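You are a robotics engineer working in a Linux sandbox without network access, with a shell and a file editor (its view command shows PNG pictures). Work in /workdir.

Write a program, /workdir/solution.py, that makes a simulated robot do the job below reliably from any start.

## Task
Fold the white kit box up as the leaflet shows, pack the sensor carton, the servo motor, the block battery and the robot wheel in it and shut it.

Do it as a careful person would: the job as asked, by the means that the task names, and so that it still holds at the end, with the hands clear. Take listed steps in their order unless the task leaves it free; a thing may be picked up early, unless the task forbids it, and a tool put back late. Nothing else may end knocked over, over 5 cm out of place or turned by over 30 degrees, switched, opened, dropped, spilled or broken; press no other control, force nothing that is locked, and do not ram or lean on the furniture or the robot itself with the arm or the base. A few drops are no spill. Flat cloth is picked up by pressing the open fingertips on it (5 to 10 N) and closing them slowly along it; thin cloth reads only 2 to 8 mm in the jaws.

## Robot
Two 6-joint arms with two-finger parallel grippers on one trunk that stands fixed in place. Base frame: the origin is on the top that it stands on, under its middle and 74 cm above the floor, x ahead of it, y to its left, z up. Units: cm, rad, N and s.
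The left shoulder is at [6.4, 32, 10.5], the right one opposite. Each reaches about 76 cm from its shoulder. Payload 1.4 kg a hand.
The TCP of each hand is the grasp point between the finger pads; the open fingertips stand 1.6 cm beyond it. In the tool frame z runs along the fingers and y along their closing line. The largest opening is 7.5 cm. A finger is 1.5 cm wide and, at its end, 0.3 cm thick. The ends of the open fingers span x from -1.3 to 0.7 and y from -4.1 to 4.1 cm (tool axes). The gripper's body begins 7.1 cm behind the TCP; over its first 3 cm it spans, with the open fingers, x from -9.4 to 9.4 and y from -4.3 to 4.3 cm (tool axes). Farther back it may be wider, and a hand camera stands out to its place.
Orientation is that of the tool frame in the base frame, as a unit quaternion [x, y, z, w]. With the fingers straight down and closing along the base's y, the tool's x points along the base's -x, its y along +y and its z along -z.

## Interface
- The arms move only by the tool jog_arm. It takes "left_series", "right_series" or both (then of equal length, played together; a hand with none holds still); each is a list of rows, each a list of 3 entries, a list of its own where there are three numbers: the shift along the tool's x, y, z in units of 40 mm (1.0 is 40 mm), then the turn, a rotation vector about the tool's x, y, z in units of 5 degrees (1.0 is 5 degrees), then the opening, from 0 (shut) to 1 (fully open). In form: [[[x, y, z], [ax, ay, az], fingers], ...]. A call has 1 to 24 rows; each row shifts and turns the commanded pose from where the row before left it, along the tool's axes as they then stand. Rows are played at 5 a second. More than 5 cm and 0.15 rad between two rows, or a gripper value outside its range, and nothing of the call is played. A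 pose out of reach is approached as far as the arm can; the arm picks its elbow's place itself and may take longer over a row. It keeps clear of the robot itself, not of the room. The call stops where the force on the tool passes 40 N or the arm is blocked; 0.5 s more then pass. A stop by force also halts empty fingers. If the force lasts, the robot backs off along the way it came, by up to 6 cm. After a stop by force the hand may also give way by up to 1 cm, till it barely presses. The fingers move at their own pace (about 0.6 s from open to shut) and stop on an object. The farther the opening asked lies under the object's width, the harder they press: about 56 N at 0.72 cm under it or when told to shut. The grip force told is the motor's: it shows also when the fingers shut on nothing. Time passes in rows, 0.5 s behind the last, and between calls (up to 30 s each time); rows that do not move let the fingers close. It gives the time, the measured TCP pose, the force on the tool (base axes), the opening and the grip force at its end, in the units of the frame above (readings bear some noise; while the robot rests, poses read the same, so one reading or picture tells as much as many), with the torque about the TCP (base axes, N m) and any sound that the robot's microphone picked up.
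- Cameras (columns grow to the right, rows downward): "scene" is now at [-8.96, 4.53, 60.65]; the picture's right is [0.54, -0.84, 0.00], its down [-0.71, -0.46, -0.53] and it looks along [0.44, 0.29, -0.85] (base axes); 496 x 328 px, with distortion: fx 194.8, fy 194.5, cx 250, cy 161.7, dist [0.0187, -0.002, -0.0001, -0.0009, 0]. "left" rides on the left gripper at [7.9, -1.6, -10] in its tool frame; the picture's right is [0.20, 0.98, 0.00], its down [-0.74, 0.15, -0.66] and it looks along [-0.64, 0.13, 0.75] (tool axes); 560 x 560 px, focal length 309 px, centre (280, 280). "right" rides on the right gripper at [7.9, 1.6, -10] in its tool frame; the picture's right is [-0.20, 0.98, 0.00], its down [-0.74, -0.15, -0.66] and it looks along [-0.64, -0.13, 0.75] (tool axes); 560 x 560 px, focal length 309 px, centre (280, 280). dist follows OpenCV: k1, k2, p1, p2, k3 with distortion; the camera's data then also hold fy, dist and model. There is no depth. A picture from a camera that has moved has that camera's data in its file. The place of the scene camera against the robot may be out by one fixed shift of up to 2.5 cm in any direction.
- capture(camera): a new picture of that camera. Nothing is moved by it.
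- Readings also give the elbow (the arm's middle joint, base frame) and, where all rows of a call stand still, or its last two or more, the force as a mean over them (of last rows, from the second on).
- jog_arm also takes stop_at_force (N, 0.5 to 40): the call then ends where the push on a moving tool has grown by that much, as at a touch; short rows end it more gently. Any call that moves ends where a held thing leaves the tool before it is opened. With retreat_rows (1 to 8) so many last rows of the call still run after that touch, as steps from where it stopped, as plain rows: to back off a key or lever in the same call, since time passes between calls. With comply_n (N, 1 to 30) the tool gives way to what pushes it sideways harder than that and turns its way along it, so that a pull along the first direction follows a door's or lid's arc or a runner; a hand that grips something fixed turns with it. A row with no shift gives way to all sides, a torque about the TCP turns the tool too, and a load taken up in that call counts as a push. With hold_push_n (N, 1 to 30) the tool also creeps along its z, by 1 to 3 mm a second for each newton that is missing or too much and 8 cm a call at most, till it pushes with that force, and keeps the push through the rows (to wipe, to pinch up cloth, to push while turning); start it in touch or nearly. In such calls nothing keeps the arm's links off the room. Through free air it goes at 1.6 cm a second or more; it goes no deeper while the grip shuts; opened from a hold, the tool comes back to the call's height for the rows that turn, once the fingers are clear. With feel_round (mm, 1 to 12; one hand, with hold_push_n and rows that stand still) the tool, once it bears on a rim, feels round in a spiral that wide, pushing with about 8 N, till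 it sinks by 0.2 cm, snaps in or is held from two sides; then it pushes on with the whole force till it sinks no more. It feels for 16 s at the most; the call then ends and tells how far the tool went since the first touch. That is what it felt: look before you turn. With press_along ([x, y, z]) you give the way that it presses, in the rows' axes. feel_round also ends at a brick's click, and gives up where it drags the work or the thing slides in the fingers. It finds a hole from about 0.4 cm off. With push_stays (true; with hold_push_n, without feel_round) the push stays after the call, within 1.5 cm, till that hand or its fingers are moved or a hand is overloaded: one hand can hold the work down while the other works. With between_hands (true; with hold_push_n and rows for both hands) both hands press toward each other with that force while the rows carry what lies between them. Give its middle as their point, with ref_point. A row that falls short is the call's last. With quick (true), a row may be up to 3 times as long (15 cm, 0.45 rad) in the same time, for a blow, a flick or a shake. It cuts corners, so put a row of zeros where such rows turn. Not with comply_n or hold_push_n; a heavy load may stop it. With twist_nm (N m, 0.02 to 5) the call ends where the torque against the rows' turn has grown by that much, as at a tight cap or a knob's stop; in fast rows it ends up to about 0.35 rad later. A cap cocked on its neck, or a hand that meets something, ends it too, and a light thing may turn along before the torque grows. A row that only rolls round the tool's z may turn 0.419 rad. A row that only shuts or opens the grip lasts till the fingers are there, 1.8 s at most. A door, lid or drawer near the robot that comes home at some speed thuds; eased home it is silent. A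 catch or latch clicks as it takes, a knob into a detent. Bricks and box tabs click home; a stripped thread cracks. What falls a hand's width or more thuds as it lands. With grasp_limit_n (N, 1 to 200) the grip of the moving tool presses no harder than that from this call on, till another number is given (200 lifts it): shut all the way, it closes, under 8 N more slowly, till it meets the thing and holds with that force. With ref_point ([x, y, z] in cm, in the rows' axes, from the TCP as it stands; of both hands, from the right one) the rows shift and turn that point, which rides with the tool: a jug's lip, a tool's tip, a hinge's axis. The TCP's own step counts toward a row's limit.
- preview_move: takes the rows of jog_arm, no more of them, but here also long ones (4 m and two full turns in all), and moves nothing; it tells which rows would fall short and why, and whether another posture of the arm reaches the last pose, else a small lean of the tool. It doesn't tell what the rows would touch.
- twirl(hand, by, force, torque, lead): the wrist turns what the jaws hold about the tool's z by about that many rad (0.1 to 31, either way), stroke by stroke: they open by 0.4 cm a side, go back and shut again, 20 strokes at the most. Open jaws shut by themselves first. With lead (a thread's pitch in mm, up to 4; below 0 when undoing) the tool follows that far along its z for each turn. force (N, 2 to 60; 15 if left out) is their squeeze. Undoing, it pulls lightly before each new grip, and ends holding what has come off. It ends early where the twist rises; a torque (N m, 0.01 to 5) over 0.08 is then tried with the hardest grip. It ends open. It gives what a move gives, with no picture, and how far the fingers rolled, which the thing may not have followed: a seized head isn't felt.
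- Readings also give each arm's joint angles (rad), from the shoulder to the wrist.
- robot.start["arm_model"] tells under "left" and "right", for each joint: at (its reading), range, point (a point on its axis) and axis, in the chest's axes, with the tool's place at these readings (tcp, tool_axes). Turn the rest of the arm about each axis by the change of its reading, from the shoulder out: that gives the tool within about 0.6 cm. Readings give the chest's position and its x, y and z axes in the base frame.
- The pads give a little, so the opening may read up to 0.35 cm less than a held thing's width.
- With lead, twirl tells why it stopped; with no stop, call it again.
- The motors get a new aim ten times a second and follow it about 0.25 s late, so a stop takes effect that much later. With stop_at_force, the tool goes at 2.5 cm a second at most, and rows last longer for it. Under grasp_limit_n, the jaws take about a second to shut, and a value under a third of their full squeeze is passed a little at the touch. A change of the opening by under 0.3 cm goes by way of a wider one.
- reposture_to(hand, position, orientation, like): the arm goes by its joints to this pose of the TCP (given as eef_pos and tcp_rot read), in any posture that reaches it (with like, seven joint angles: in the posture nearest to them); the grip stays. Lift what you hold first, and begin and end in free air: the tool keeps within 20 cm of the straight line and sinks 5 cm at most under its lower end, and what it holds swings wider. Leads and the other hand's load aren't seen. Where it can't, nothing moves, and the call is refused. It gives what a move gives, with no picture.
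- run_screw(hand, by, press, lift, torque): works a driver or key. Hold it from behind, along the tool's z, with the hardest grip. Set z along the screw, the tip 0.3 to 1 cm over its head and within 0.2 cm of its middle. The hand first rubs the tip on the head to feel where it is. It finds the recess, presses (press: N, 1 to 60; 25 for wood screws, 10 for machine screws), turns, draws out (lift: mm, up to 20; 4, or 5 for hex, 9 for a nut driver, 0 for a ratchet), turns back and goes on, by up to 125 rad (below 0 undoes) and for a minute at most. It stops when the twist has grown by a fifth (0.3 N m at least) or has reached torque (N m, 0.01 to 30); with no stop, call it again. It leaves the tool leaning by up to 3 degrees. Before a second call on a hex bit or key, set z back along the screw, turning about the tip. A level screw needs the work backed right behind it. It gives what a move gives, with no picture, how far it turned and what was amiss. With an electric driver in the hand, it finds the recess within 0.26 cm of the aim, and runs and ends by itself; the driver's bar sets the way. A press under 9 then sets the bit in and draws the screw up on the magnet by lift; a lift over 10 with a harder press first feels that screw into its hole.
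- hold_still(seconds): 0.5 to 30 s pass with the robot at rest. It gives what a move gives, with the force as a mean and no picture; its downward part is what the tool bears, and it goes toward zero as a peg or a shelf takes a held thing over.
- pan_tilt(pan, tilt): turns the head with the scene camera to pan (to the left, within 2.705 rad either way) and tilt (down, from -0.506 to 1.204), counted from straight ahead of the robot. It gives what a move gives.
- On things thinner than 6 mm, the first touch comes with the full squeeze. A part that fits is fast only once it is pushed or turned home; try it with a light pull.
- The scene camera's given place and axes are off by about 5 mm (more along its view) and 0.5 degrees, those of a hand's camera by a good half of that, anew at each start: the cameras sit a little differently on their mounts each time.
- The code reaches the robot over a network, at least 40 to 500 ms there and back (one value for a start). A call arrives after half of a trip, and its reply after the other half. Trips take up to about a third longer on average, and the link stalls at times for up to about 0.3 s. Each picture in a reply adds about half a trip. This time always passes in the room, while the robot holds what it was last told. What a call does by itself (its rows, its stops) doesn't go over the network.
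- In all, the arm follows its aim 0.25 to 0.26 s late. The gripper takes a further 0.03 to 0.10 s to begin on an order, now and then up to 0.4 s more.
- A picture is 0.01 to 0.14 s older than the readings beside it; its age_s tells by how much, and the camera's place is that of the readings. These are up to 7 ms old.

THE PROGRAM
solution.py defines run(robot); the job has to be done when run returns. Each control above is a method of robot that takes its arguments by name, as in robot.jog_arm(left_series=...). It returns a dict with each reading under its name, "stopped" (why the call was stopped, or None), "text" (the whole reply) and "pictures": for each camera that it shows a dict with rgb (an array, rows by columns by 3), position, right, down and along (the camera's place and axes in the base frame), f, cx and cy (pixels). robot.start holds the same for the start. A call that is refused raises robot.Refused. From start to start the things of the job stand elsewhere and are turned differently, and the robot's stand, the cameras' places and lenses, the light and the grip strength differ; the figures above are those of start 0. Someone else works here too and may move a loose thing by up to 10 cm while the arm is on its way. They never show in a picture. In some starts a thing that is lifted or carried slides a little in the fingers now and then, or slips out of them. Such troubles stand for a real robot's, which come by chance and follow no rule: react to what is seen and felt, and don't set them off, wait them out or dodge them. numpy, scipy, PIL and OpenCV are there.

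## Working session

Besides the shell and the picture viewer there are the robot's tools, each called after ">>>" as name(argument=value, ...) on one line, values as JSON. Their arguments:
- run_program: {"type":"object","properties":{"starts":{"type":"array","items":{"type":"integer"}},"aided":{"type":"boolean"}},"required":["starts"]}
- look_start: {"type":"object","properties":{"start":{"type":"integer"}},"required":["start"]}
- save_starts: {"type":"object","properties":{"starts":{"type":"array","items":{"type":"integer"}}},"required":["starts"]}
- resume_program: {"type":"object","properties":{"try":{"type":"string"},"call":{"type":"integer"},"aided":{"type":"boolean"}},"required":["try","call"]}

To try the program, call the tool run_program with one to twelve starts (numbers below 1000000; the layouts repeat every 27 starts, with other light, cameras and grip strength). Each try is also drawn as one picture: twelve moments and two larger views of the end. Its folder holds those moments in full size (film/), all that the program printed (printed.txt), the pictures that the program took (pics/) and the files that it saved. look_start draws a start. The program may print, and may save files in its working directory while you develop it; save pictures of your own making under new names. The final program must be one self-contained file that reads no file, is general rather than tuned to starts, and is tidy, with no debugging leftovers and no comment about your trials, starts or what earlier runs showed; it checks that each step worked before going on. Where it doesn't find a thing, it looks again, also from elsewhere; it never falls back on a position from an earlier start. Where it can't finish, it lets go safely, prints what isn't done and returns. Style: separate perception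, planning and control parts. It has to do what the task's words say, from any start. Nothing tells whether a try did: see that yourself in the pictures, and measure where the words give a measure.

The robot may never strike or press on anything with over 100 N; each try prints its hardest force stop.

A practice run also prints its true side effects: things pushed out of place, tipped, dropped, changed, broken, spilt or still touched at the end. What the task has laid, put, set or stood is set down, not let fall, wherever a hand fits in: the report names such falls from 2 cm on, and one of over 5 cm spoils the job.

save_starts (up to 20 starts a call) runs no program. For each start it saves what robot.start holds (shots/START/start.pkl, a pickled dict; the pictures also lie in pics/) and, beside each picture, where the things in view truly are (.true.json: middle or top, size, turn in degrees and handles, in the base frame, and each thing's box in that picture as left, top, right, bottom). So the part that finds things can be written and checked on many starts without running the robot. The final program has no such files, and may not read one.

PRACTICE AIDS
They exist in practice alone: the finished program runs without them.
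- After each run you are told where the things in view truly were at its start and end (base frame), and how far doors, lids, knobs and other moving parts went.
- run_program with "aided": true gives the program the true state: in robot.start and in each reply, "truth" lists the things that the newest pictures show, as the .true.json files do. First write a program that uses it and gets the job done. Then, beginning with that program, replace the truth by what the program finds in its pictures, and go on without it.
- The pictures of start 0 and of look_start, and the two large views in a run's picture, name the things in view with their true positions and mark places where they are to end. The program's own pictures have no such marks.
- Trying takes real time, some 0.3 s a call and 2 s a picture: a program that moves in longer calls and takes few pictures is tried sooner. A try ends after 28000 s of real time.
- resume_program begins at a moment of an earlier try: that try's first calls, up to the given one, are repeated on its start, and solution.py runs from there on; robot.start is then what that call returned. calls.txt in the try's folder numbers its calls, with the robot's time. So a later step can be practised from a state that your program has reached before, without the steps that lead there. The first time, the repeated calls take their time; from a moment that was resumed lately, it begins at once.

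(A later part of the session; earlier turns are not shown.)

```bash
cd /workdir; cat src/e_job.py
```

```text
# ======================================================================================================
# The job
# ======================================================================================================

class Failed(Exception):
    pass


class Changed(Exception):
    """A look has shown that things are not as a plan took them to be."""


class Job:
    MOST_TIME = 4000

    def __init__(self, robot):
        self.robot, self.estimate = robot, Estimate()
        self.arms, self.room = Arms(robot, self.estimate), Room(self.estimate)
        self.planner = Planner(self.estimate, self.room)
        self.holding, self.parts, self.packed, self.tray = {}, {}, set(), None
        self.lifts, self.tries = collections.Counter(), collections.Counter()
        self.task = self.choice = None

    @property
    def angles(self):
        return self.estimate.angles

    def note(self, tag, hand=None):
        pass

    # --- looking with the head ---

    def head_views(self, pans, tilt=1.0):
        views = []
        for pan in np.clip(pans, -2.7, 2.7):
            self.robot.pan_tilt(pan=float(pan), tilt=tilt)
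            views.append(View(self.robot.capture(camera='scene')['pictures']['scene']))
            hide_robot(views[-1], [self.balls(hand) for hand in HANDS])
        return views

    def views_of(self, place, offsets=(-0.5, 0.5)):
        return self.head_views(np.arctan2(place[1], place[0] + 16) + np.array(offsets))

    def scan_room(self):
        """Finds the table, the walls, the blank, the leaflet and the tray; where one does not show, again with the arms drawn in."""
        views = self.head_views(np.linspace(2.4, -2.4, 7))
        edges = table_edges(views)
        self.room.furnish(edges, [beyond(edge, edges, views) for edge in edges])
        for tilt in (1.1, 0.9, None):
            (box, box_shows), (tray, tray_shows) = find_box(views, self.angles, edges), find_tray(views, edges)
            self.estimate.place_box(box, 1.0, 0.03)
            self.place_tray(tray)
            for view in views:
                view.hide(set_at(np.vstack([panel.outline for panel in PANELS.values()]) @ np.eye(2, 3), box))
            leaflet, leaflet_shows = find_leaflet(views, edges, np.array([0 * X, *map(shoulder, HANDS), self.estimate.origin, tray * [1, 1, 0]]))
            if leaflet_shows > 0.3:
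                self.room.solids['leaflet'] = Solid(leaflet + unit(leaflet - leaflet.mean(0)))
            self.note('room %s box %s %.2f tray %s %.2f leaflet %s %.2f' % (edges[:, 2].round(), box * [1, 1, 57.3], box_shows, tray[:2], tray_shows, leaflet.mean(0)[:2], leaflet_shows))
            if box_shows > 0.5 and tray_shows > 0.4 and (leaflet_shows > 0.4 or tilt != 1.1):
                return
            if tilt:
                self.park_both()
                views = self.head_views(np.linspace(-2, 2, 6), tilt)
        raise Failed('the flat box or the tray is nowhere to be seen')

    def place_tray(self, pose):
        self.tray, self.room.solids['tray'] = pose, Solid(set_at(block(TRAY_SIZE + [1, 1, 1.2]), pose))

    def check_tray(self, views):
        pose, shows = find_tray(views, self.room.table_edges, self.tray)
        if shows > 0.5:
            self.place_tray(pose)

    def refind_box(self):
        """Seeks the box with the head camera; where it does not show clearly, again with the arms drawn in."""
        for least in (0.6, 0.3):
            pose, shows = find_box(self.views_of(self.estimate.origin), self.angles, self.room.table_edges, self.estimate.x[36:])
            self.note('refind %s %.2f' % (pose * [1, 1, 57.3], shows))
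            if shows > least:
                self.planner.forgive()
                return self.estimate.place_box(pose, 1.0, 0.05)
            self.park_both()

    # --- looking with the hands ---

    def balls(self, hand):
        return arm_balls(hand, self.arms.joints(hand), self.arms.width(hand))

    def hand_view(self, hand):
        view, (p, R) = View(self.robot.capture(camera=hand)['pictures'][hand]), self.arms.pose(hand)
        view.stated = copy.copy(view)
        self.estimate.correct(view, hand, self.arms.joints(hand))
        hide_own_hand(view, p, R, self.arms.width(hand))
        hide_robot(view, [self.balls(OTHER[hand])])
        if hand in self.arms.carrying:
            view.hide(p + block((5.5, self.arms.width(hand), 2.4)) @ R.T)
        return view

    def look(self, hand):
        """Fits the box in a new picture: True if it matches, False if not, None if too little of it is in view."""
        self.view, q = self.hand_view(hand), self.arms.joints(hand)
        seen = self.estimate.fit_box(self.view, hand, q, 0.63)
        if seen is False:
            self.estimate.doubt_everything()
            seen = self.estimate.fit_box(self.view, hand, q, 0.52)
        return seen

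    def confirm(self, hand, hinges=()):
        """Makes sure, just before a hand goes to the card, that the box and these hinges are as planned."""
        pose, angle = self.estimate.x[36:].copy(), sum(self.angles[name] for name in hinges)
        if self.look(hand) is False:
            raise Changed('the box is not where it was')
        if Moves.apart(pose, self.estimate.x[36:]) > 2.5 or abs(sum(self.angles[name] for name in hinges) - angle) > 9:
            raise Changed('the box has moved')

    def survey(self, hand, hinges=()):
        """Looks at the box from where its place and these hinges show best, and from elsewhere till they are sure."""
        sure = {name: 7.5 if name == 'inner wall' else 4 for name in hinges if name != 'wall top'}
        matches, believed = 0, self.estimate.x[36:].copy()
        for tried in range(7):
            if tried == 3 and OTHER[hand] not in self.arms.carrying:
                self.park_both()
                hand = OTHER[hand]
            q = self.planner.viewpoint(hand, hinges, self.arms.goal[hand], self.balls(OTHER[hand]), tried > 0)
            if q is not None:
                with contextlib.suppress(Blocked):
                    self.go_to(hand, q, 0.0)
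            seen = self.look(hand)
            matches += bool(seen)
            if matches > 1 or matches and (tried > 3 or all(self.estimate.angle_spread[name] < limit for name, limit in sure.items())):
                return
            if not matches and tried % 2:
                self.refind_box()
            elif not matches and tried:
                self.estimate.place_box(believed, 1.5, 0.08)
        raise Failed('the box does not show as it should')

    def calibrate(self, hand):
        """Learns an arm's errors from views of the flat box, and its camera's seat from where the open fingers show."""
        greys = []
        for q in self.planner.calibration_postures(hand, self.balls(OTHER[hand])):
            with contextlib.suppress(Blocked):
                self.go_to(hand, q, FULL_OPENING)
                if self.look(hand) is False:
                    self.refind_box()
                    self.go_to(hand, q, FULL_OPENING)
                    self.look(hand)
                greys.append(self.view.rgb.mean(2))
                stated = self.view.stated, *self.arms.read_pose(hand)
        error = camera_seat_error(np.percentile(greys, 70, axis=0).astype(np.float32), *stated) if greys else None
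        if error is not None:
            self.estimate.camera_seat[hand] = error
        self.park(hand)

    def overlook(self, place, elsewhere=False):
        """A view from above of this place with the nearer hand's camera, or with the other's; None if neither gets there."""
        for hand in sorted(HANDS, key=lambda hand: -SIDE[hand] * place[1]):
            self.park(OTHER[hand])
            q = self.planner.overlook(hand, place * [1, 1, 0], self.arms.goal[hand], self.balls(OTHER[hand]), elsewhere)
            if q is not None:
                with contextlib.suppress(Blocked):
                    self.go_to(hand, q, 0.0)
                    if np.linalg.norm((place - self.estimate.origin)[:2]) < 10:
                        self.look(hand)
                    return self.hand_view(hand)
        return None

    def see_part(self, view, name):
        """The place and the yaw of a part in a hand's view, or None."""
        near = spot_part([view], name, self.room.table_edges)
        if near is not None:
            place, yaw, overlap = fit_part(view, name, near)
            self.note('see %s %s %.0f %.2f' % (name, place[:2], np.degrees(yaw), overlap))
            if overlap > 0.5 and (abs(view.project(place + block((5, 5, 2))) / view.size - 0.5) < 0.5).all():
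                return place, yaw
        return None

    def find_parts(self, names, places):
        """Looks for these parts at these places, then all over the table, and then at these places from elsewhere."""
        def look_at(place, elsewhere=False):
            view = self.overlook(place, elsewhere) if place is not None and missing else None
            for name in list(missing) if view else ():
                if found := self.see_part(view, name):
                    self.parts[name] = Part(name, *found)
                    missing.remove(name)

        missing = list(names)
        for place in places:
            look_at(place)
        if missing:
            self.park_both()
            views = self.head_views((-1.6, -0.8, 0, 0.8, 1.6))
            self.check_tray(views)
            for name in list(missing):
                look_at(spot_part(views, name, self.room.table_edges))
        for place in places * 2:
            look_at(place, True)
        return missing

    # --- moving ---

    def on_box(self, stops):
        return [stop.seen_from(self.estimate.origin, self.estimate.heading) for stop in stops]

    def here(self, hand):
        p, R = self.estimate.true_pose(hand, self.arms.goal[hand])
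        heading = self.estimate.heading
        return Stop((p - self.estimate.origin) @ heading, heading.T @ R, self.arms.opening[hand], np.zeros(3))

    def follow(self, hand, stops, grip_limit=None):
        self.arms.follow({hand: self.on_box(stops)}, grip_limit)

    def glide(self, hand, stops, step=1.5):
        self.follow(hand, through([self.here(hand)] + stops, step))

    def steer(self, hand, stops):
        """Pushes card along an arc of stops. The aim stays just ahead of the hand, and the force grows till the card gives."""
        places, offset, share, at = np.array([stop.place for stop in stops]), np.zeros(3), 1.0, 0
        ahead = unit(np.gradient(places, axis=0))
        for _ in stops:
            part = stops[at + 1:at + 3]
            self.follow(hand, [stop.but(place=stop.place + offset, force=share * stop.force) for stop in part])
            lag, give = (vector @ self.estimate.heading for vector in self.arms.lag_and_give(hand, *self.on_box(part[-1:])))
            errors = places - (part[-1].place - lag)
            at = np.linalg.norm(errors[max(at - 2, 0):at + 6], axis=1).argmin() + max(at - 2, 0)
            self.note('steer %d/%d %.1f %s' % (at, len(stops), share, offset.round(1)), hand)
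            if at > len(stops) - 3:
                break
            share = np.clip(share + lag @ ahead[at] / (abs(give @ ahead[at]) + 1), 0.4, 2.2)
            offset = np.clip(0.9 * offset + 0.7 * (errors[at] - ahead[at] * (errors[at] @ ahead[at])), -1.5, 1.5)
        return stops[-1].shifted(offset)

    def lean_on(self, hand, stop, seconds):
        """Brings a hand to a stop against the spring of the card and keeps it there, with whatever force that takes."""
        way, force, until = unit(stop.force), 0.8 * np.linalg.norm(stop.force), self.arms.reading['time'] + seconds + 2
        while (left := until - self.arms.reading['time']) > 0.5:
            self.follow(hand, [stop.but(force=force * way)])
            lag, give = (vector @ self.estimate.heading @ way for vector in self.arms.lag_and_give(hand, *self.on_box([stop.but(force=way)])))
            before, force = force, np.clip(force + (abs(lag) > 0.08) * lag / (give + 0.05), 0, 13)
            if force == before:
                self.arms.wait(np.clip(left - 1, 0.5, 5))

    def go_to(self, hand, q, opening):
        self.let_go(hand)
        width, margin = max(opening, self.arms.width(hand)), 2
        if hand in self.arms.carrying:
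            width, margin, opening = FULL_OPENING, 2.6, self.arms.opening[hand]
        for _ in range(2):
            way = self.room.route(hand, self.arms.goal[hand], q, width, self.balls(OTHER[hand]), margin)
            if way is not None:
                return self.arms.travel(hand, way, opening)
            if OTHER[hand] in self.holding or q is PARKED:
                break
            self.park(OTHER[hand])
        raise Blocked(f'no free way for the {hand} arm')

    def fly(self, hand, stop):
        stop, = self.on_box([stop])
        self.go_to(hand, within_limits(hand, self.estimate.joints_for(hand, stop.tcp, stop.axes)), stop.opening)

    def park(self, hand):
        if np.abs(PARKED - self.arms.goal[hand]).max() > 0.01:
            self.go_to(hand, PARKED, self.arms.opening[hand])

    def park_both(self):
        for hand in sorted(HANDS, key=lambda hand: hand in self.holding):
            with contextlib.suppress(Blocked):
                self.park(hand)
        for hand in HANDS:
            self.park(hand)

    def hold(self, hand, stop):
        now = self.holding.get(hand)
        if now is None or not np.allclose(now.tcp, stop.tcp) or not np.allclose(now.axes, stop.axes):
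            self.let_go(OTHER[hand])
            self.park(OTHER[hand])
            self.planner.bad_holds.append((hand, stop.place))
            self.fly(hand, way_into(stop)[0])
            self.planner.bad_holds.pop()
            self.confirm(hand)
            self.planner.bad_holds.append((hand, stop.place))
            self.glide(hand, way_into(stop)[1:])
            self.note('holds', hand)
            if self.arms.lag_and_give(hand, *self.on_box([stop]))[0][2] > 1.5:
                raise Blocked('the holding hand has slipped off')
            self.planner.bad_holds.pop()
        elif not np.allclose(now.force, stop.force):
            self.follow(hand, between(now, stop))
        self.holding[hand] = stop

    def let_go(self, hand):
        stop = self.holding.pop(hand, None)
        if stop is not None:
            self.follow(hand, through(way_into(stop)[::-1], 2))

    def withdraw(self):
        """Gets both hands off the card after a move has gone wrong."""
        for hand in sorted(HANDS, key=lambda hand: hand in self.holding):
            self.holding.pop(hand, None)
            for _ in range(3):
                now, width = self.here(hand), self.arms.width(hand)
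                free = now.but(opening=min(width + 2.5, FULL_OPENING) if width > 0.15 and hand not in self.arms.carrying else now.opening)
                try:
                    if now.place[2] < 9:
                        self.follow(hand, [now.but(opening=free.opening)] * 3 + between(free, from_above(free, 9)), 200)
< truncated lines 308-356 >
...f.estimate.x[36:] += self.estimate.heading @ task.poses[-1]
        self.planner.forgive()
        self.estimate.box_may_have_moved(0.6, 0.04)
        self.estimate.expect(self.choice[2][0], 88, 4)
        self.survey(hand)
        self.note('slid', hand)

    def make_room(self, tasks):
        """Slides the box to where the first of these tasks, and as many as can be of the next ones, can be done."""
        if self.planner.worth_at(tasks[:1]):
            return
        self.check_tray(self.views_of(self.tray, (0,)))
        moves, best, tried = Moves(self.estimate, self.room), (0, None), 0
        for tried, node in enumerate(itertools.islice(moves.promising(tasks), 60)):
            worths = self.planner.worth_at(tasks, moves.poses[node])
            merit = len(worths) + max(min(worths, default=0), -1.5) / 2
            best = max(best, (merit, node), key=lambda pair: pair[0])
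            if best[0] > len(tasks) + 0.25 - tried / 15 and best[1] is not None:
                break
        goal = best[1]
        self.note('goal %s %.1f %d' % (goal and moves.poses[goal] * [1, 1, 57.3], best[0], tried))
        if goal is None:
            self.planner.lenience += 0.7
            return
        for _ in range(6):
            self.slide(moves.way_to(goal))
            moves = Moves(self.estimate, self.room)
            if moves.apart(moves.now, moves.poses[goal]) < 1.5:
                return

    # --- folding ---

    def lift_edge(self, task):
        task.press, task.squeeze, task.dip = task.EFFORTS[self.lifts[task.name] % len(task.EFFORTS)]
        self.lifts[task.name] += 1
        hand, (down, touch, firm, lift, leave) = self.begin(task)
        self.follow(hand, down)
        self.follow(hand, touch, 10)
        self.follow(hand, firm)
        self.follow(hand, firm[-1:], task.squeeze)
        self.note('touch', hand)
        self.follow(hand, lift)
        self.note('lifted', hand)
        self.end(hand, leave, task.outcome)

    def bend(self, task):
        """Follows a task's arc, and keeps the card bent for a while so that it springs back less."""
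        hand, (arc, leave) = self.begin(task)
        self.follow(hand, arc)
        self.note('bent', hand)
        if task.dwell:
            self.arms.wait(task.dwell)
        self.end(hand, leave, task.outcome)

    def overbend(self, task):
        hand, (closer, arc, leave) = self.begin(task)
        self.follow(hand, closer)
        self.lean_on(hand, self.steer(hand, arc), task.dwell)
        self.note('held', hand)
        self.end(hand, leave, task.outcome)

    def square(self, task):
        hand, (grip, _, leave) = self.begin(task)
        self.follow(hand, grip * 3, 40)
        self.arms.wait(4)
        self.note('gripped', hand)
        self.end(hand, leave, task.outcome)

    def roll_front(self, task):
        hand, (arc, shut) = self.begin(task)
        option, clicks = self.choice[2], self.arms.clicks
        self.follow(hand, arc)
        self.note('bent', hand)
        self.follow(hand, shut * 2, 200)
        self.note('shut', hand)
        pinch = shut[0]
        for _ in range(3):
            if self.arms.clicks > clicks or not 0.6 < self.arms.width(hand) < 1.6:
                break
            pinch = self.latch_front(hand, pinch, task.sequel(hand, option))
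        latched = self.arms.clicks > clicks
        free = pinch.but(opening=3.0 if latched else FULL_OPENING)
        self.end(hand, [free] * 3 + between(free, from_above(free, 8), 2),
                 task.outcome if latched else {'front wall': (55, 15), 'wall top': (30, 15), 'inner wall': (65, 15)})

    def latch_front(self, hand, pinch, task):
        """Presses the wall top down with the other hand; the pinch is eased meanwhile, so that the inner wall can sink."""
        other, clicks = OTHER[hand], self.arms.clicks
        self.let_go(other)
        self.park(other)
        choice = self.planner.choose(task)[1]
        if choice is None:
            return pinch
        better, (hover, over, above, last, press) = task.pinch(*choice[1]), way_into(choice[2])
        if not np.allclose(better.axes, pinch.axes):
            self.follow(hand, [pinch.but(opening=2.0)] * 2 + between(pinch.but(opening=2.0), better.but(opening=2.0), 0.7))
            self.follow(hand, [better] * 3)
        self.holding[hand], eased = better, better.but(opening=self.arms.width(hand) + 0.4)
        self.fly(other, hover)
        self.glide(other, [over, above])
        self.arms.settle(other)
        self.follow(other, [last])
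        self.note('top', other)
        for force in (12, 22, 28):
            press = press.but(force=-force * (Z + 0.2 * X))
            self.follow(other, between(last, press))
            last = press
            if force > 20:
                rocked = better.but(axes=turn(Y, -0.2) @ better.axes)
                self.follow(hand, [eased] * 3 + [better] * 3)
                self.note('eased', hand)
                if force > 25 and self.arms.clicks < clicks + 2:
                    self.follow(hand, between(better, rocked, 1, 0.04) + [rocked.but(opening=eased.opening)] * 2 + [eased] * 2 + [better] * 3)
                    self.note('rocked', hand)
        self.holding = {other: press}
        self.park(other)
        return better

    def lift_lid(self, task):
        hand, (grip, lift, leave) = self.begin(task)
        self.follow(hand, grip, 15)
        self.follow(hand, lift)
        self.note('bent', hand)
        self.end(hand, leave, task.outcome)

    def shut_lid(self, task):
        hand, (arc, lower, press, leave) = self.begin(task)
        self.follow(hand, arc)
        self.arms.wait(task.dwell)
        self.note('bent', hand)
        self.park(OTHER[hand])
        self.note('alone', hand)
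        self.follow(hand, lower)
        self.note('lowered', hand)
        self.follow(hand, press)
        self.note('pressed', hand)
        self.end(hand, leave, task.outcome)

    def perform(self, task):
        actions = {EdgeLift: self.lift_edge, Overbend: self.overbend, EarFold: self.bend, Square: self.square,
                   FrontRoll: self.roll_front, LidLift: self.lift_lid, LidSwing: self.bend, LidShut: self.shut_lid}
        actions[type(task)](task)

    def attempt(self, action, *arguments):
        """Does an action; where an arm is stopped on the way or things have changed, it frees the hands and looks at the box anew."""
        if self.arms.reading['time'] > self.MOST_TIME:
            raise Failed('it takes too long')
        self.task, self.choice = None, (0, 'left', None)
        try:
            action(*arguments)
        except (Blocked, Changed) as trouble:
            self.note('BLOCKED ' + str(trouble)[:80])
            doubtful = self.task.outcome if self.task else {}
            if isinstance(trouble, Blocked):
                if self.task:
                    self.planner.distrust(self.task, *self.choice[1:], 0.8)
                for name in doubtful:
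                    self.estimate.expect(name, self.angles[name], 12)
                self.withdraw()
            with contextlib.suppress(Blocked):
                self.put_back()
                self.survey(self.choice[1], doubtful)

    def fold_up(self, stages):
        """Does what is left of these stages, always the earliest first, moving the box where the hands do not reach."""
        moves, last = 0, None
        while due := [(i, name) for i, (names, kinds) in enumerate(stages) for name in names
                      if any(kind.due(self.angles, name, self.tries[kinds, name]) for kind in kinds)]:
            stage, name = due[0]
            plans = [list(itertools.islice(agenda(self.angles, stages[stage:], name, self.tries), 4)) for i, name in due if i == stage]
            tasks = next((plan for plan in plans if self.planner.worth_at(plan[:1])), None)
            name, kinds = (tasks or plans[0])[0].name, stages[stage][1]
            self.tries[kinds, name] += bool(tasks)
            moves = 0 if tasks else moves + 1
            if self.tries[kinds, name] > 5 * len(kinds) + 2 or moves > 6:
                raise Failed(f'the {name if isinstance(name, str) else name[0]} ' + ('does not stay folded' if tasks else 'is out of reach'))
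            self.note(f'== {type(tasks[0]).__name__ if tasks else "move"} {name}')
            if tasks:
                self.attempt(self.perform, tasks[0])
                if (kinds, name) != last:
                    self.planner.lenience, last = 0.0, (kinds, name)
            else:
                self.attempt(self.make_room, plans[0])

    # --- packing ---

    def pack_all(self):
        """Packs the parts in their order, and looks into the box at the end to see that all lie right."""
        last_seen = dict.fromkeys(PARTS, self.tray)
        for _ in range(30):
            name = next((name for name in PARTS if name not in self.packed), None)
            if name is None and self.check_packed():
                return
            if name is not None:
                if name not in self.parts:
                    unknown = [other for other in PARTS if other not in self.parts and other not in self.packed]
                    self.attempt(self.find_parts, unknown, [last_seen[name]] + [self.estimate.origin] * (last_seen[name] is not self.tray))
                if name in self.parts:
                    last_seen[name] = self.parts[name].place
                    self.note('== pack ' + name)
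                    self.attempt(self.pack, name)
        raise Failed('not all parts lie in the box')

    def check_packed(self):
        """Looks for all parts; those that show elsewhere than well inside the box have to be packed anew."""
        self.parts = {}
        self.attempt(self.find_parts, PARTS, [self.estimate.origin])
        self.parts = {name: part for name, part in self.parts.items() if not part.packed(self.estimate.origin, self.estimate.heading)}
        self.packed = set(PARTS) - set(self.parts)
        return not self.parts

    def pack(self, name):
        """Takes a part up and sets it down in the box, or first moves the box to where that can be done."""
        part = self.parts[name]
        if part.packed(self.estimate.origin, self.estimate.heading) and np.linalg.norm(self.on_table(part.slot) - part.place) < 1.2:
            return self.packed.add(self.parts.pop(name).name)
        others = [other for other in self.parts.values() if other is not part]
        tasks = [Pack(self.angles, part, hand, self.planner.grips(hand, part, others)) for hand in HANDS]
        (worth, choice), task = max(((self.planner.choose(task), task) for task in tasks), key=lambda pair: (pair[0][0], len(pair[1].options)))
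        if not task.options:
            raise Failed(f'the {name} is out of reach')
        if choice is None:
            return self.make_room([task])
        hand, option = choice[:2]
        self.choice, self.task = (worth, hand, option), task
        self.planner.distrust(task, hand, option, 0.3)
        self.let_go(hand)
        self.park(OTHER[hand])
        if self.take(hand, part, option):
            self.set_down(hand, task, option)
            self.packed.add(name)

    def on_table(self, spot):
        return self.estimate.origin + self.estimate.heading @ [*spot, CARD]

    def take(self, hand, part, option):
        """Takes a part up, unless a last look shows that it lies otherwise than planned."""
        self.fly(hand, from_above(self.at_part(part, option), 9))
        found = self.see_part(self.hand_view(hand), part.name)
        del self.parts[part.name]
        if found is None:
            return False
        moved, (part, turned) = np.linalg.norm(found[0] - part.place), part.seen_at(*found)
        if moved > 2.5 or turned > 0.25:
            self.parts[part.name] = part
            return False
        grip = self.at_part(part, option)
        self.glide(hand, [from_above(grip, 5), grip.shifted(2.2 * Z)])
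        self.arms.settle(hand)
        self.glide(hand, [grip], 0.7)
        self.note('ready', hand)
        shut = grip.but(opening=part.narrowest(option[0]) - 1.4)
        self.follow(hand, [shut] * 3, 25)
        self.note('taken', hand)
        if not part.narrowest(option[0]) - 0.85 < self.arms.width(hand) < part.across(option[0]) + 0.45:
            raise Blocked(f'the {part.name} is not between the fingers')
        self.arms.carrying[hand] = part, option
        self.glide(hand, [from_above(shut, Pack.HEIGHT)])
        return True

    def set_down(self, hand, task, option):
        (approach, down, leave), width = task.legs(*option), self.arms.width(hand)
        self.fly(hand, approach[0])
        self.confirm(hand)
        self.glide(hand, approach)
        self.arms.settle(hand)
        if self.arms.width(hand) < width - 0.7:
            self.arms.carrying.clear()
            raise Blocked(f'the {task.name} has slipped out')
        self.follow(hand, down)
        self.note('down', hand)
        self.arms.carrying.clear()
        self.follow(hand, leave[:-1] + between(*leave[-2:], 1.5), 200)

    def put_back(self):
        """Sets what a hand still carries down where it was taken."""
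        for hand, (part, option) in list(self.arms.carrying.items()):
            free = self.at_part(part, option)
            shut = free.but(opening=self.arms.opening[hand])
            self.fly(hand, from_above(shut, Pack.HEIGHT))
            self.glide(hand, [shut.shifted(Z), shut], 1)
            self.arms.carrying.clear()
            self.follow(hand, [free] * 3 + between(free, from_above(free, 9), 1.5), 200)

    def at_part(self, part, option):
        heading = self.estimate.heading
        return part.grip(*option[:2]).seen_from((part.place - self.estimate.origin) @ heading, heading.T @ part.axes)

    # --- the whole job ---

    def shut(self):
        """Shuts the lid, and sees that it stays shut with the hands clear."""
        while True:
            self.fold_up([STAGES[4], LAST_STAGE])
            self.park_both()
            self.arms.wait(10)
            self.estimate.expect('lid', self.angles['lid'], 6)
            self.survey(self.choice[1], ['lid'])
            if not LidShut.due(self.angles, 'lid', 0):
                return

    def prepare(self):
        self.scan_room()
        self.park_both()
        for hand in sorted(HANDS, key=lambda hand: -SIDE[hand] * self.estimate.origin[1]):
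            self.calibrate(hand)

    def carry_out(self):
        steps = [('find the things', self.prepare), ('fold the box up', lambda: self.fold_up(STAGES)),
                 ('pack the parts', self.pack_all), ('shut the lid', self.shut)]
        try:
            while steps:
                steps[0][1]()
                del steps[0]
        except (Failed, Blocked) as trouble:
            print(f'Not done: {", ".join(name for name, _ in steps)} ({trouble}).')
            self.withdraw()
        for clear in (self.put_back, self.park_both):
            with contextlib.suppress(Blocked):
                clear()
```

```bash
cd /workdir; sed -n 305,360p src/e_job.py; cat src/a_geometry.py
```

```text
                try:
                    if now.place[2] < 9:
                        self.follow(hand, [now.but(opening=free.opening)] * 3 + between(free, from_above(free, 9)), 200)
                    break
                except Blocked:
                    with contextlib.suppress(Blocked):
                        self.arms.retrace(hand)
        self.estimate.box_may_have_moved(0.6, 0.04)

    def begin(self, task):
        """Picks a hand and an option for a task, sets the other hand, and brings the first one to the card."""
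        worth, choice = self.planner.choose(task)
        if choice is None:
            raise Changed('the hands do not reach it')
        hand, option, hold = choice
        self.choice, self.task = (worth, hand, option), task
        self.planner.distrust(task, hand, option, task.retry_cost)
        if hold is None:
            self.let_go(hand)
            self.park(OTHER[hand])
        else:
            self.hold(OTHER[hand], hold)
        approach, *legs = task.legs(*option)
        self.fly(hand, approach[0])
        self.confirm(hand, task.hinges)
        self.glide(hand, approach)
        self.arms.settle(hand)
        self.note('ready', hand)
        return hand, legs

    def end(self, hand, leave, expected):
        self.follow(hand, leave, 200)
        self.estimate.box_may_have_moved(0.3, 0.01)
        for name, (angle, spread) in expected.items():
            self.estimate.expect(name, angle, spread)
        self.survey(hand, expected)
        self.note('left', hand)

    def slide(self, way):
        """Slides the box along a way, or along as much of it as one grip allows."""
        for count in np.unique(np.linspace(len(way), 1, 7).astype(int))[::-1]:
            task = Slide(self.angles, way[:count])
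            if self.planner.choose(task)[0] > -0.3:
                break
        else:
            self.planner.lenience += 0.35
        hand, (grip, carry, leave) = self.begin(task)
        self.follow(hand, grip, 40)
        self.note('gripped', hand)
        self.follow(hand, carry)
        self.follow(hand, leave, 200)
        self.estimate.x[36:] += self.estimate.heading @ task.poses[-1]
        self.planner.forgive()
        self.estimate.box_may_have_moved(0.6, 0.04)
        self.estimate.expect(self.choice[2][0], 88, 4)
        self.survey(hand)
"""Folds the kit box, packs the four parts into it and shuts it.

Lengths are in cm, angles of hinges in degrees, other angles in rad. The box frame has u toward the
front wall, v to the left of that and z up, with its origin on the table under the middle of the bottom.
"""
import collections
import contextlib
import copy
import functools
import itertools
import re

import cv2
import numpy as np
from scipy.ndimage import map_coordinates
from scipy.sparse import coo_matrix
from scipy.sparse.csgraph import dijkstra
from scipy.spatial import ConvexHull
from scipy.spatial.transform import Rotation

# ======================================================================================================
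# Models: the arms, the hands and the box
# ======================================================================================================

HANDS = ('left', 'right')
SIDE = {'left': 1, 'right': -1}
OTHER = {'left': 'right', 'right': 'left'}
X, Y, Z = np.eye(3)


def unit(v):
    v = np.asarray(v, float)
    return v / (np.linalg.norm(v, axis=-1, keepdims=True) + 1e-12)


def level(degrees):
    return np.array([np.cos(np.radians(degrees)), np.sin(np.radians(degrees)), 0])


def skew(v):
    return np.array([[0, -v[2], v[1]], [v[2], 0, -v[0]], [-v[1], v[0], 0]])


def turn(axis, angle):
    """Rotation matrices about a unit axis, for one angle or an array of them."""
    k, a = skew(axis), np.asarray(angle, float)[..., None, None]
    return np.eye(3) + np.sin(a) * k + (1 - np.cos(a)) * (k @ k)


def from_rotvec(w):
    return cv2.Rodrigues(np.array(w, float))[0]


def to_rotvec(R):
    return Rotation.from_matrix(R).as_rotvec()


def frame(fingers, closing):
    """The tool's axes for these directions of the fingers and of their closing line."""
    z = unit(fingers)
    y = unit(np.asarray(closing, float) - z * (z @ closing))
    return np.array([skew(y) @ z, y, z]).T


JOINT_MIN = np.array([-2.583, -1.536, 0.035, -1.536, 0.035, -2.059])
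JOINT_MAX = np.array([3.019, 2.059, 3.054, 1.536, 3.107, 2.059])
JOINT_STIFFNESS = np.array([80, 80, 80, 10.5, 10.5, 10.5])
JOINT_LAG = np.radians([0.28, 0.55, 0.5, 0.52, 0.52, 0.4])
PARKED = np.array([-0.1, -0.1, 1.6, 1.2, 1.57, 0])
UPPER_ARM, FOREARM, WRIST = 26.4, np.array([24.5, 0, 6.0]), 7.4
WRIST_TO_TCP = np.array([4.4, 0, 16.63])
FLANGE = turn(Y, np.pi / 2)
MAST = np.linspace((0, 0, 0), (-16, 0, 52), 30), np.r_[4.5, 4.5, [2.0] * 28]  # centres and radii of balls
FULL_OPENING = 7.5
JAW_STEP = 0.33  # the least change of the opening that the jaws make directly
TIP_Z = 1.6
CAMERA_PLACE = {hand: np.array([7.9, -1.6 * s, -10]) for hand, s in SIDE.items()}
CAMERA_AXES = {hand: Rotation.from_matrix(np.array([[0.2 * s, 0.98, 0], [-0.74, 0.15 * s, -0.66], [-0.64, 0.13 * s, 0.75]]).T).as_matrix()
               for hand, s in SIDE.items()}


def shoulder(hand):
    return np.array([6.0, 30.0 * SIDE[hand], 10.5])


def arm_chain(hand, q):
    """Points on the six joint axes, these axes, and the TCP's position and axes."""
    s, q = -SIDE[hand], np.moveaxis(np.asarray(q, float), -1, 0)
    base = turn(Z, s * q[0])
    upper = base @ turn(Y, q[1])
    fore = upper @ turn(Y, q[2] - np.pi / 2)
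    link = fore @ turn(Y, q[3])
    wrist = link @ turn(Z, -s * (q[4] - np.pi / 2))
    R = wrist @ turn(X, s * q[5]) @ FLANGE
    points = [shoulder(hand) + 0 * base[..., 0], shoulder(hand) + 2 * base[..., 0]]
    points.append(points[-1] + UPPER_ARM * upper[..., 2])
    points.append(points[-1] + fore @ FOREARM)
    points += [points[-1] + WRIST * link[..., 0]] * 2
    axes = [s * base[..., 2], base[..., 1], base[..., 1], base[..., 1], -s * link[..., 2], s * wrist[..., 0]]
    return points, axes, points[-1] + R @ WRIST_TO_TCP, R


def forward(hand, q):
    return arm_chain(hand, q)[2:]


def inverse(hand, p, R):
    """Joint angles for TCP poses, and their margin to the nearest limit (negative: out of reach)."""
    s = -SIDE[hand]
    w = p - R @ WRIST_TO_TCP - shoulder(hand)
    azimuth = np.arctan2(w[..., 1], w[..., 0])
    M = turn(Z, -azimuth) @ R @ FLANGE.T
    yaw = np.arcsin(np.clip(M[..., 1, 0], -1, 1))
    pitch = (np.arctan2(-M[..., 2, 0], M[..., 0, 0]) + np.pi / 2) % (2 * np.pi) - np.pi / 2
    N = turn(Z, -yaw) @ turn(Y, -pitch) @ M
    out = np.hypot(w[..., 0], w[..., 1]) - 2 - WRIST * np.cos(pitch)
    up = w[..., 2] + WRIST * np.sin(pitch)
    span, fore = np.hypot(out, up), np.linalg.norm(FOREARM)
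    bend = np.arccos(np.clip((span ** 2 - UPPER_ARM ** 2 - fore ** 2) / (2 * UPPER_ARM * fore), -1, 1))
    lift = np.arctan2(out, up) - np.arctan2(fore * np.sin(bend), UPPER_ARM + fore * np.cos(bend))
    elbow = bend + np.arctan2(FOREARM[2], FOREARM[0])
    q = np.stack([s * azimuth, lift, elbow, pitch - lift - elbow + np.pi / 2, np.pi / 2 - s * yaw,
                  s * np.arctan2(N[..., 2, 1], N[..., 1, 1])], -1)
    margin = np.minimum(np.minimum(q - JOINT_MIN, JOINT_MAX - q).min(-1), (UPPER_ARM + fore - span) / 8)
    return q, margin


def jacobian(hand, q, at):
    """Motion (rows: shift, turn) of the tool at the place `at` for each joint (columns)."""
    points, axes, _, _ = arm_chain(hand, q)
    return np.array([np.r_[np.cross(a, at - p), a] for p, a in zip(points, axes)]).T


def within_limits(hand, q):
    """Joint angles inside their ranges that keep the fingertips where these angles have them."""
    low, high = JOINT_MIN + 0.02, JOINT_MAX - 0.02
    if ((q >= low) & (q <= high)).all():
        return q
    p, R = forward(hand, q)
    target = p + R @ fingertip(0, 0)
    for _ in range(6):
        q = np.clip(q, low, high)
        p, R = forward(hand, q)
        J = jacobian(hand, q, target)[:3] * ((q > low) & (q < high))
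        q = q + J.T @ np.linalg.solve(J @ J.T + 4 * np.eye(3), target - p - R @ fingertip(0, 0))
    return np.clip(q, low, high)


def fingertip(finger, opening):
    """The end of a finger (+1 or -1; 0 for the point between them) in the tool frame."""
    return np.array([0.1, finger * opening / 2, TIP_Z])


# Cross-sections of a finger from its tip back: z, x of the back edge, and its thickness.
FINGER_SECTIONS = ((1.6, -0.5, 0.22), (-1.45, -3.8, 0.62), (-3.3, -6.3, 1.45), (-4.4, -9.2, 1.9), (-7.1, -9.4, 2.7))
FINGER_FRONT = 0.7


class Panel:
    """A rigid piece of the blank: its outline lying flat, its hinge and the edges that are cut."""

    def __init__(self, parent, pivot, axis, outline, cuts):
        self.parent, self.outline = parent, np.array(outline, float)
        self.pivot, self.axis = np.array([*pivot, CARD / 2]), np.array([*axis, 0.0])
        ends = np.roll(self.outline, -1, 0)
        normals = unit((ends - self.outline) @ [[0, -1], [1, 0]])
        self.normals = normals * np.sign(((self.outline - self.outline.mean(0)) * normals).sum(1))[:, None]
        self.cuts = [(self.outline[i], ends[i], self.normals[i]) for i in cuts]


CARD = 0.3
HALF_WIDTH, HALF_LENGTH, WALL = 8.15, 6.66, 4.69


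def blank_panels():
    def both(half):
        return half + [(u, -v) for u, v in half[::-1]]

    panels = {
        'bottom': Panel(None, (0, 0), (0, 0), both([(6.66, 8.15), (-6.66, 8.15)]), ()),
        'front wall': Panel('bottom', (6.66, 0), (0, -1), both([(11.35, 8.27), (7.2, 8.27), (6.66, 8.15)]), (0, 4)),
        'wall top': Panel('front wall', (11.35, 0), (0, -1), both([(12.03, 7.85), (11.35, 7.88)]), ()),
        'inner wall': Panel('wall top', (12.03, 0), (0, -1), both([(16.4, 7.55), (12.03, 7.85)]), (0, 2)),
        'back wall': Panel('bottom', (-6.66, 0), (0, 1), both([(-6.66, 8.14), (-11.38, 8.14)]), (0, 2)),
        'lid': Panel('back wall', (-11.38, 0), (0, 1), both([(-11.38, 7.72), (-23.63, 7.72)]), ()),
        'flap': Panel('lid', (-23.63, 0), (0, 1), both([(-23.63, 7.17), (-27.48, 6.08)]), (0, 1, 2)),
    }
    panels['inner wall'].cuts.append((np.array([16.4, -2.75]), np.array([16.4, 2.75]), X[:2]))
    for s in (1, -1):
        m = np.array([1, s])
        panels['side', s] = Panel('bottom', m * (0, 8.15), (s, 0),
                                  m * [(6.33, 8.15), (6.33, 12.84), (-6.33, 12.84), (-6.33, 8.15)], (1,))
        panels['front ear', s] = Panel(('side', s), m * (6.33, 10), (0, -1), m * [
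            (6.33, 8.47), (12.24, 8.47), (12.24, 11.62), (10.25, 12.64), (6.33, 12.64)], range(4))
        panels['back ear', s] = Panel(('side', s), m * (-6.33, 10), (0, 1), m * [
            (-6.33, 8.48), (-11.78, 8.48), (-11.78, 11.62), (-9.78, 12.65), (-6.33, 12.65)], range(4))
        panels['wing', s] = Panel('lid', m * (-17, 7.72), (s, 0), m * [
            (-12.1, 7.72), (-12.2, 8.45), (-12.75, 9.25), (-13.6, 10.0), (-14.8, 10.8), (-16.35, 11.55),
            (-21.45, 11.53), (-22.85, 7.72)], range(7))
        panels['inner wall'].cuts.append((m * (16.72, 2.9), m * (16.72, 6.05), X[:2]))
        panels['bottom'].cuts += [(m * (5.76, 2.58), m * (5.76, 6.32), X[:2]), (m * (6.24, 2.58), m * (6.24, 6.32), -X[:2])]
    return panels


PANELS = blank_panels()
HINGES = [name for name in PANELS if name != 'bottom']
WALLS = ('side', 1), ('side', -1)
FRONT_PARTS = 'front wall', 'wall top', 'inner wall'
FRONT_EARS, BACK_EARS = ((('front ear', 1), ('front ear', -1)), (('back ear', 1), ('back ear', -1)))
LID_EDGES = ('wing', 1), ('wing', -1), 'flap'
LID_PARTS = 'back wall', 'lid', *LID_EDGES

# The parts to pack: their length, width and height, and their place in the box. The wheel is round.
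PARTS = {'sensor carton': ((5.4, 3.6, 1.8), (2.0, -3.2)), 'servo motor': ((5.4, 4.1, 2.0), (-2.8, -3.2)),
         'block battery': ((4.6, 2.6, 1.7), (2.3, 3.2)), 'robot wheel': ((4.8, 4.8, 1.8), (-2.5, 3.2))}


@functools.lru_cache(maxsize=4096)
def bent(name, angle):
    panel = PANELS[name]
    R = turn(panel.axis, np.radians(angle))
    return R, panel.pivot - R @ panel.pivot


def placement(name, angles):
    """The rotation and the shift that take a panel from the flat blank to its place in the box frame."""
    if name == 'bottom':
        return np.eye(3), np.zeros(3)
    (R, t), (S, u) = placement(PANELS[name].parent, angles), bent(name, float(angles.get(name, 0)))
    return R @ S, t + R @ u


def fold(angles):
    return {name: placement(name, angles) for name in PANELS}
```

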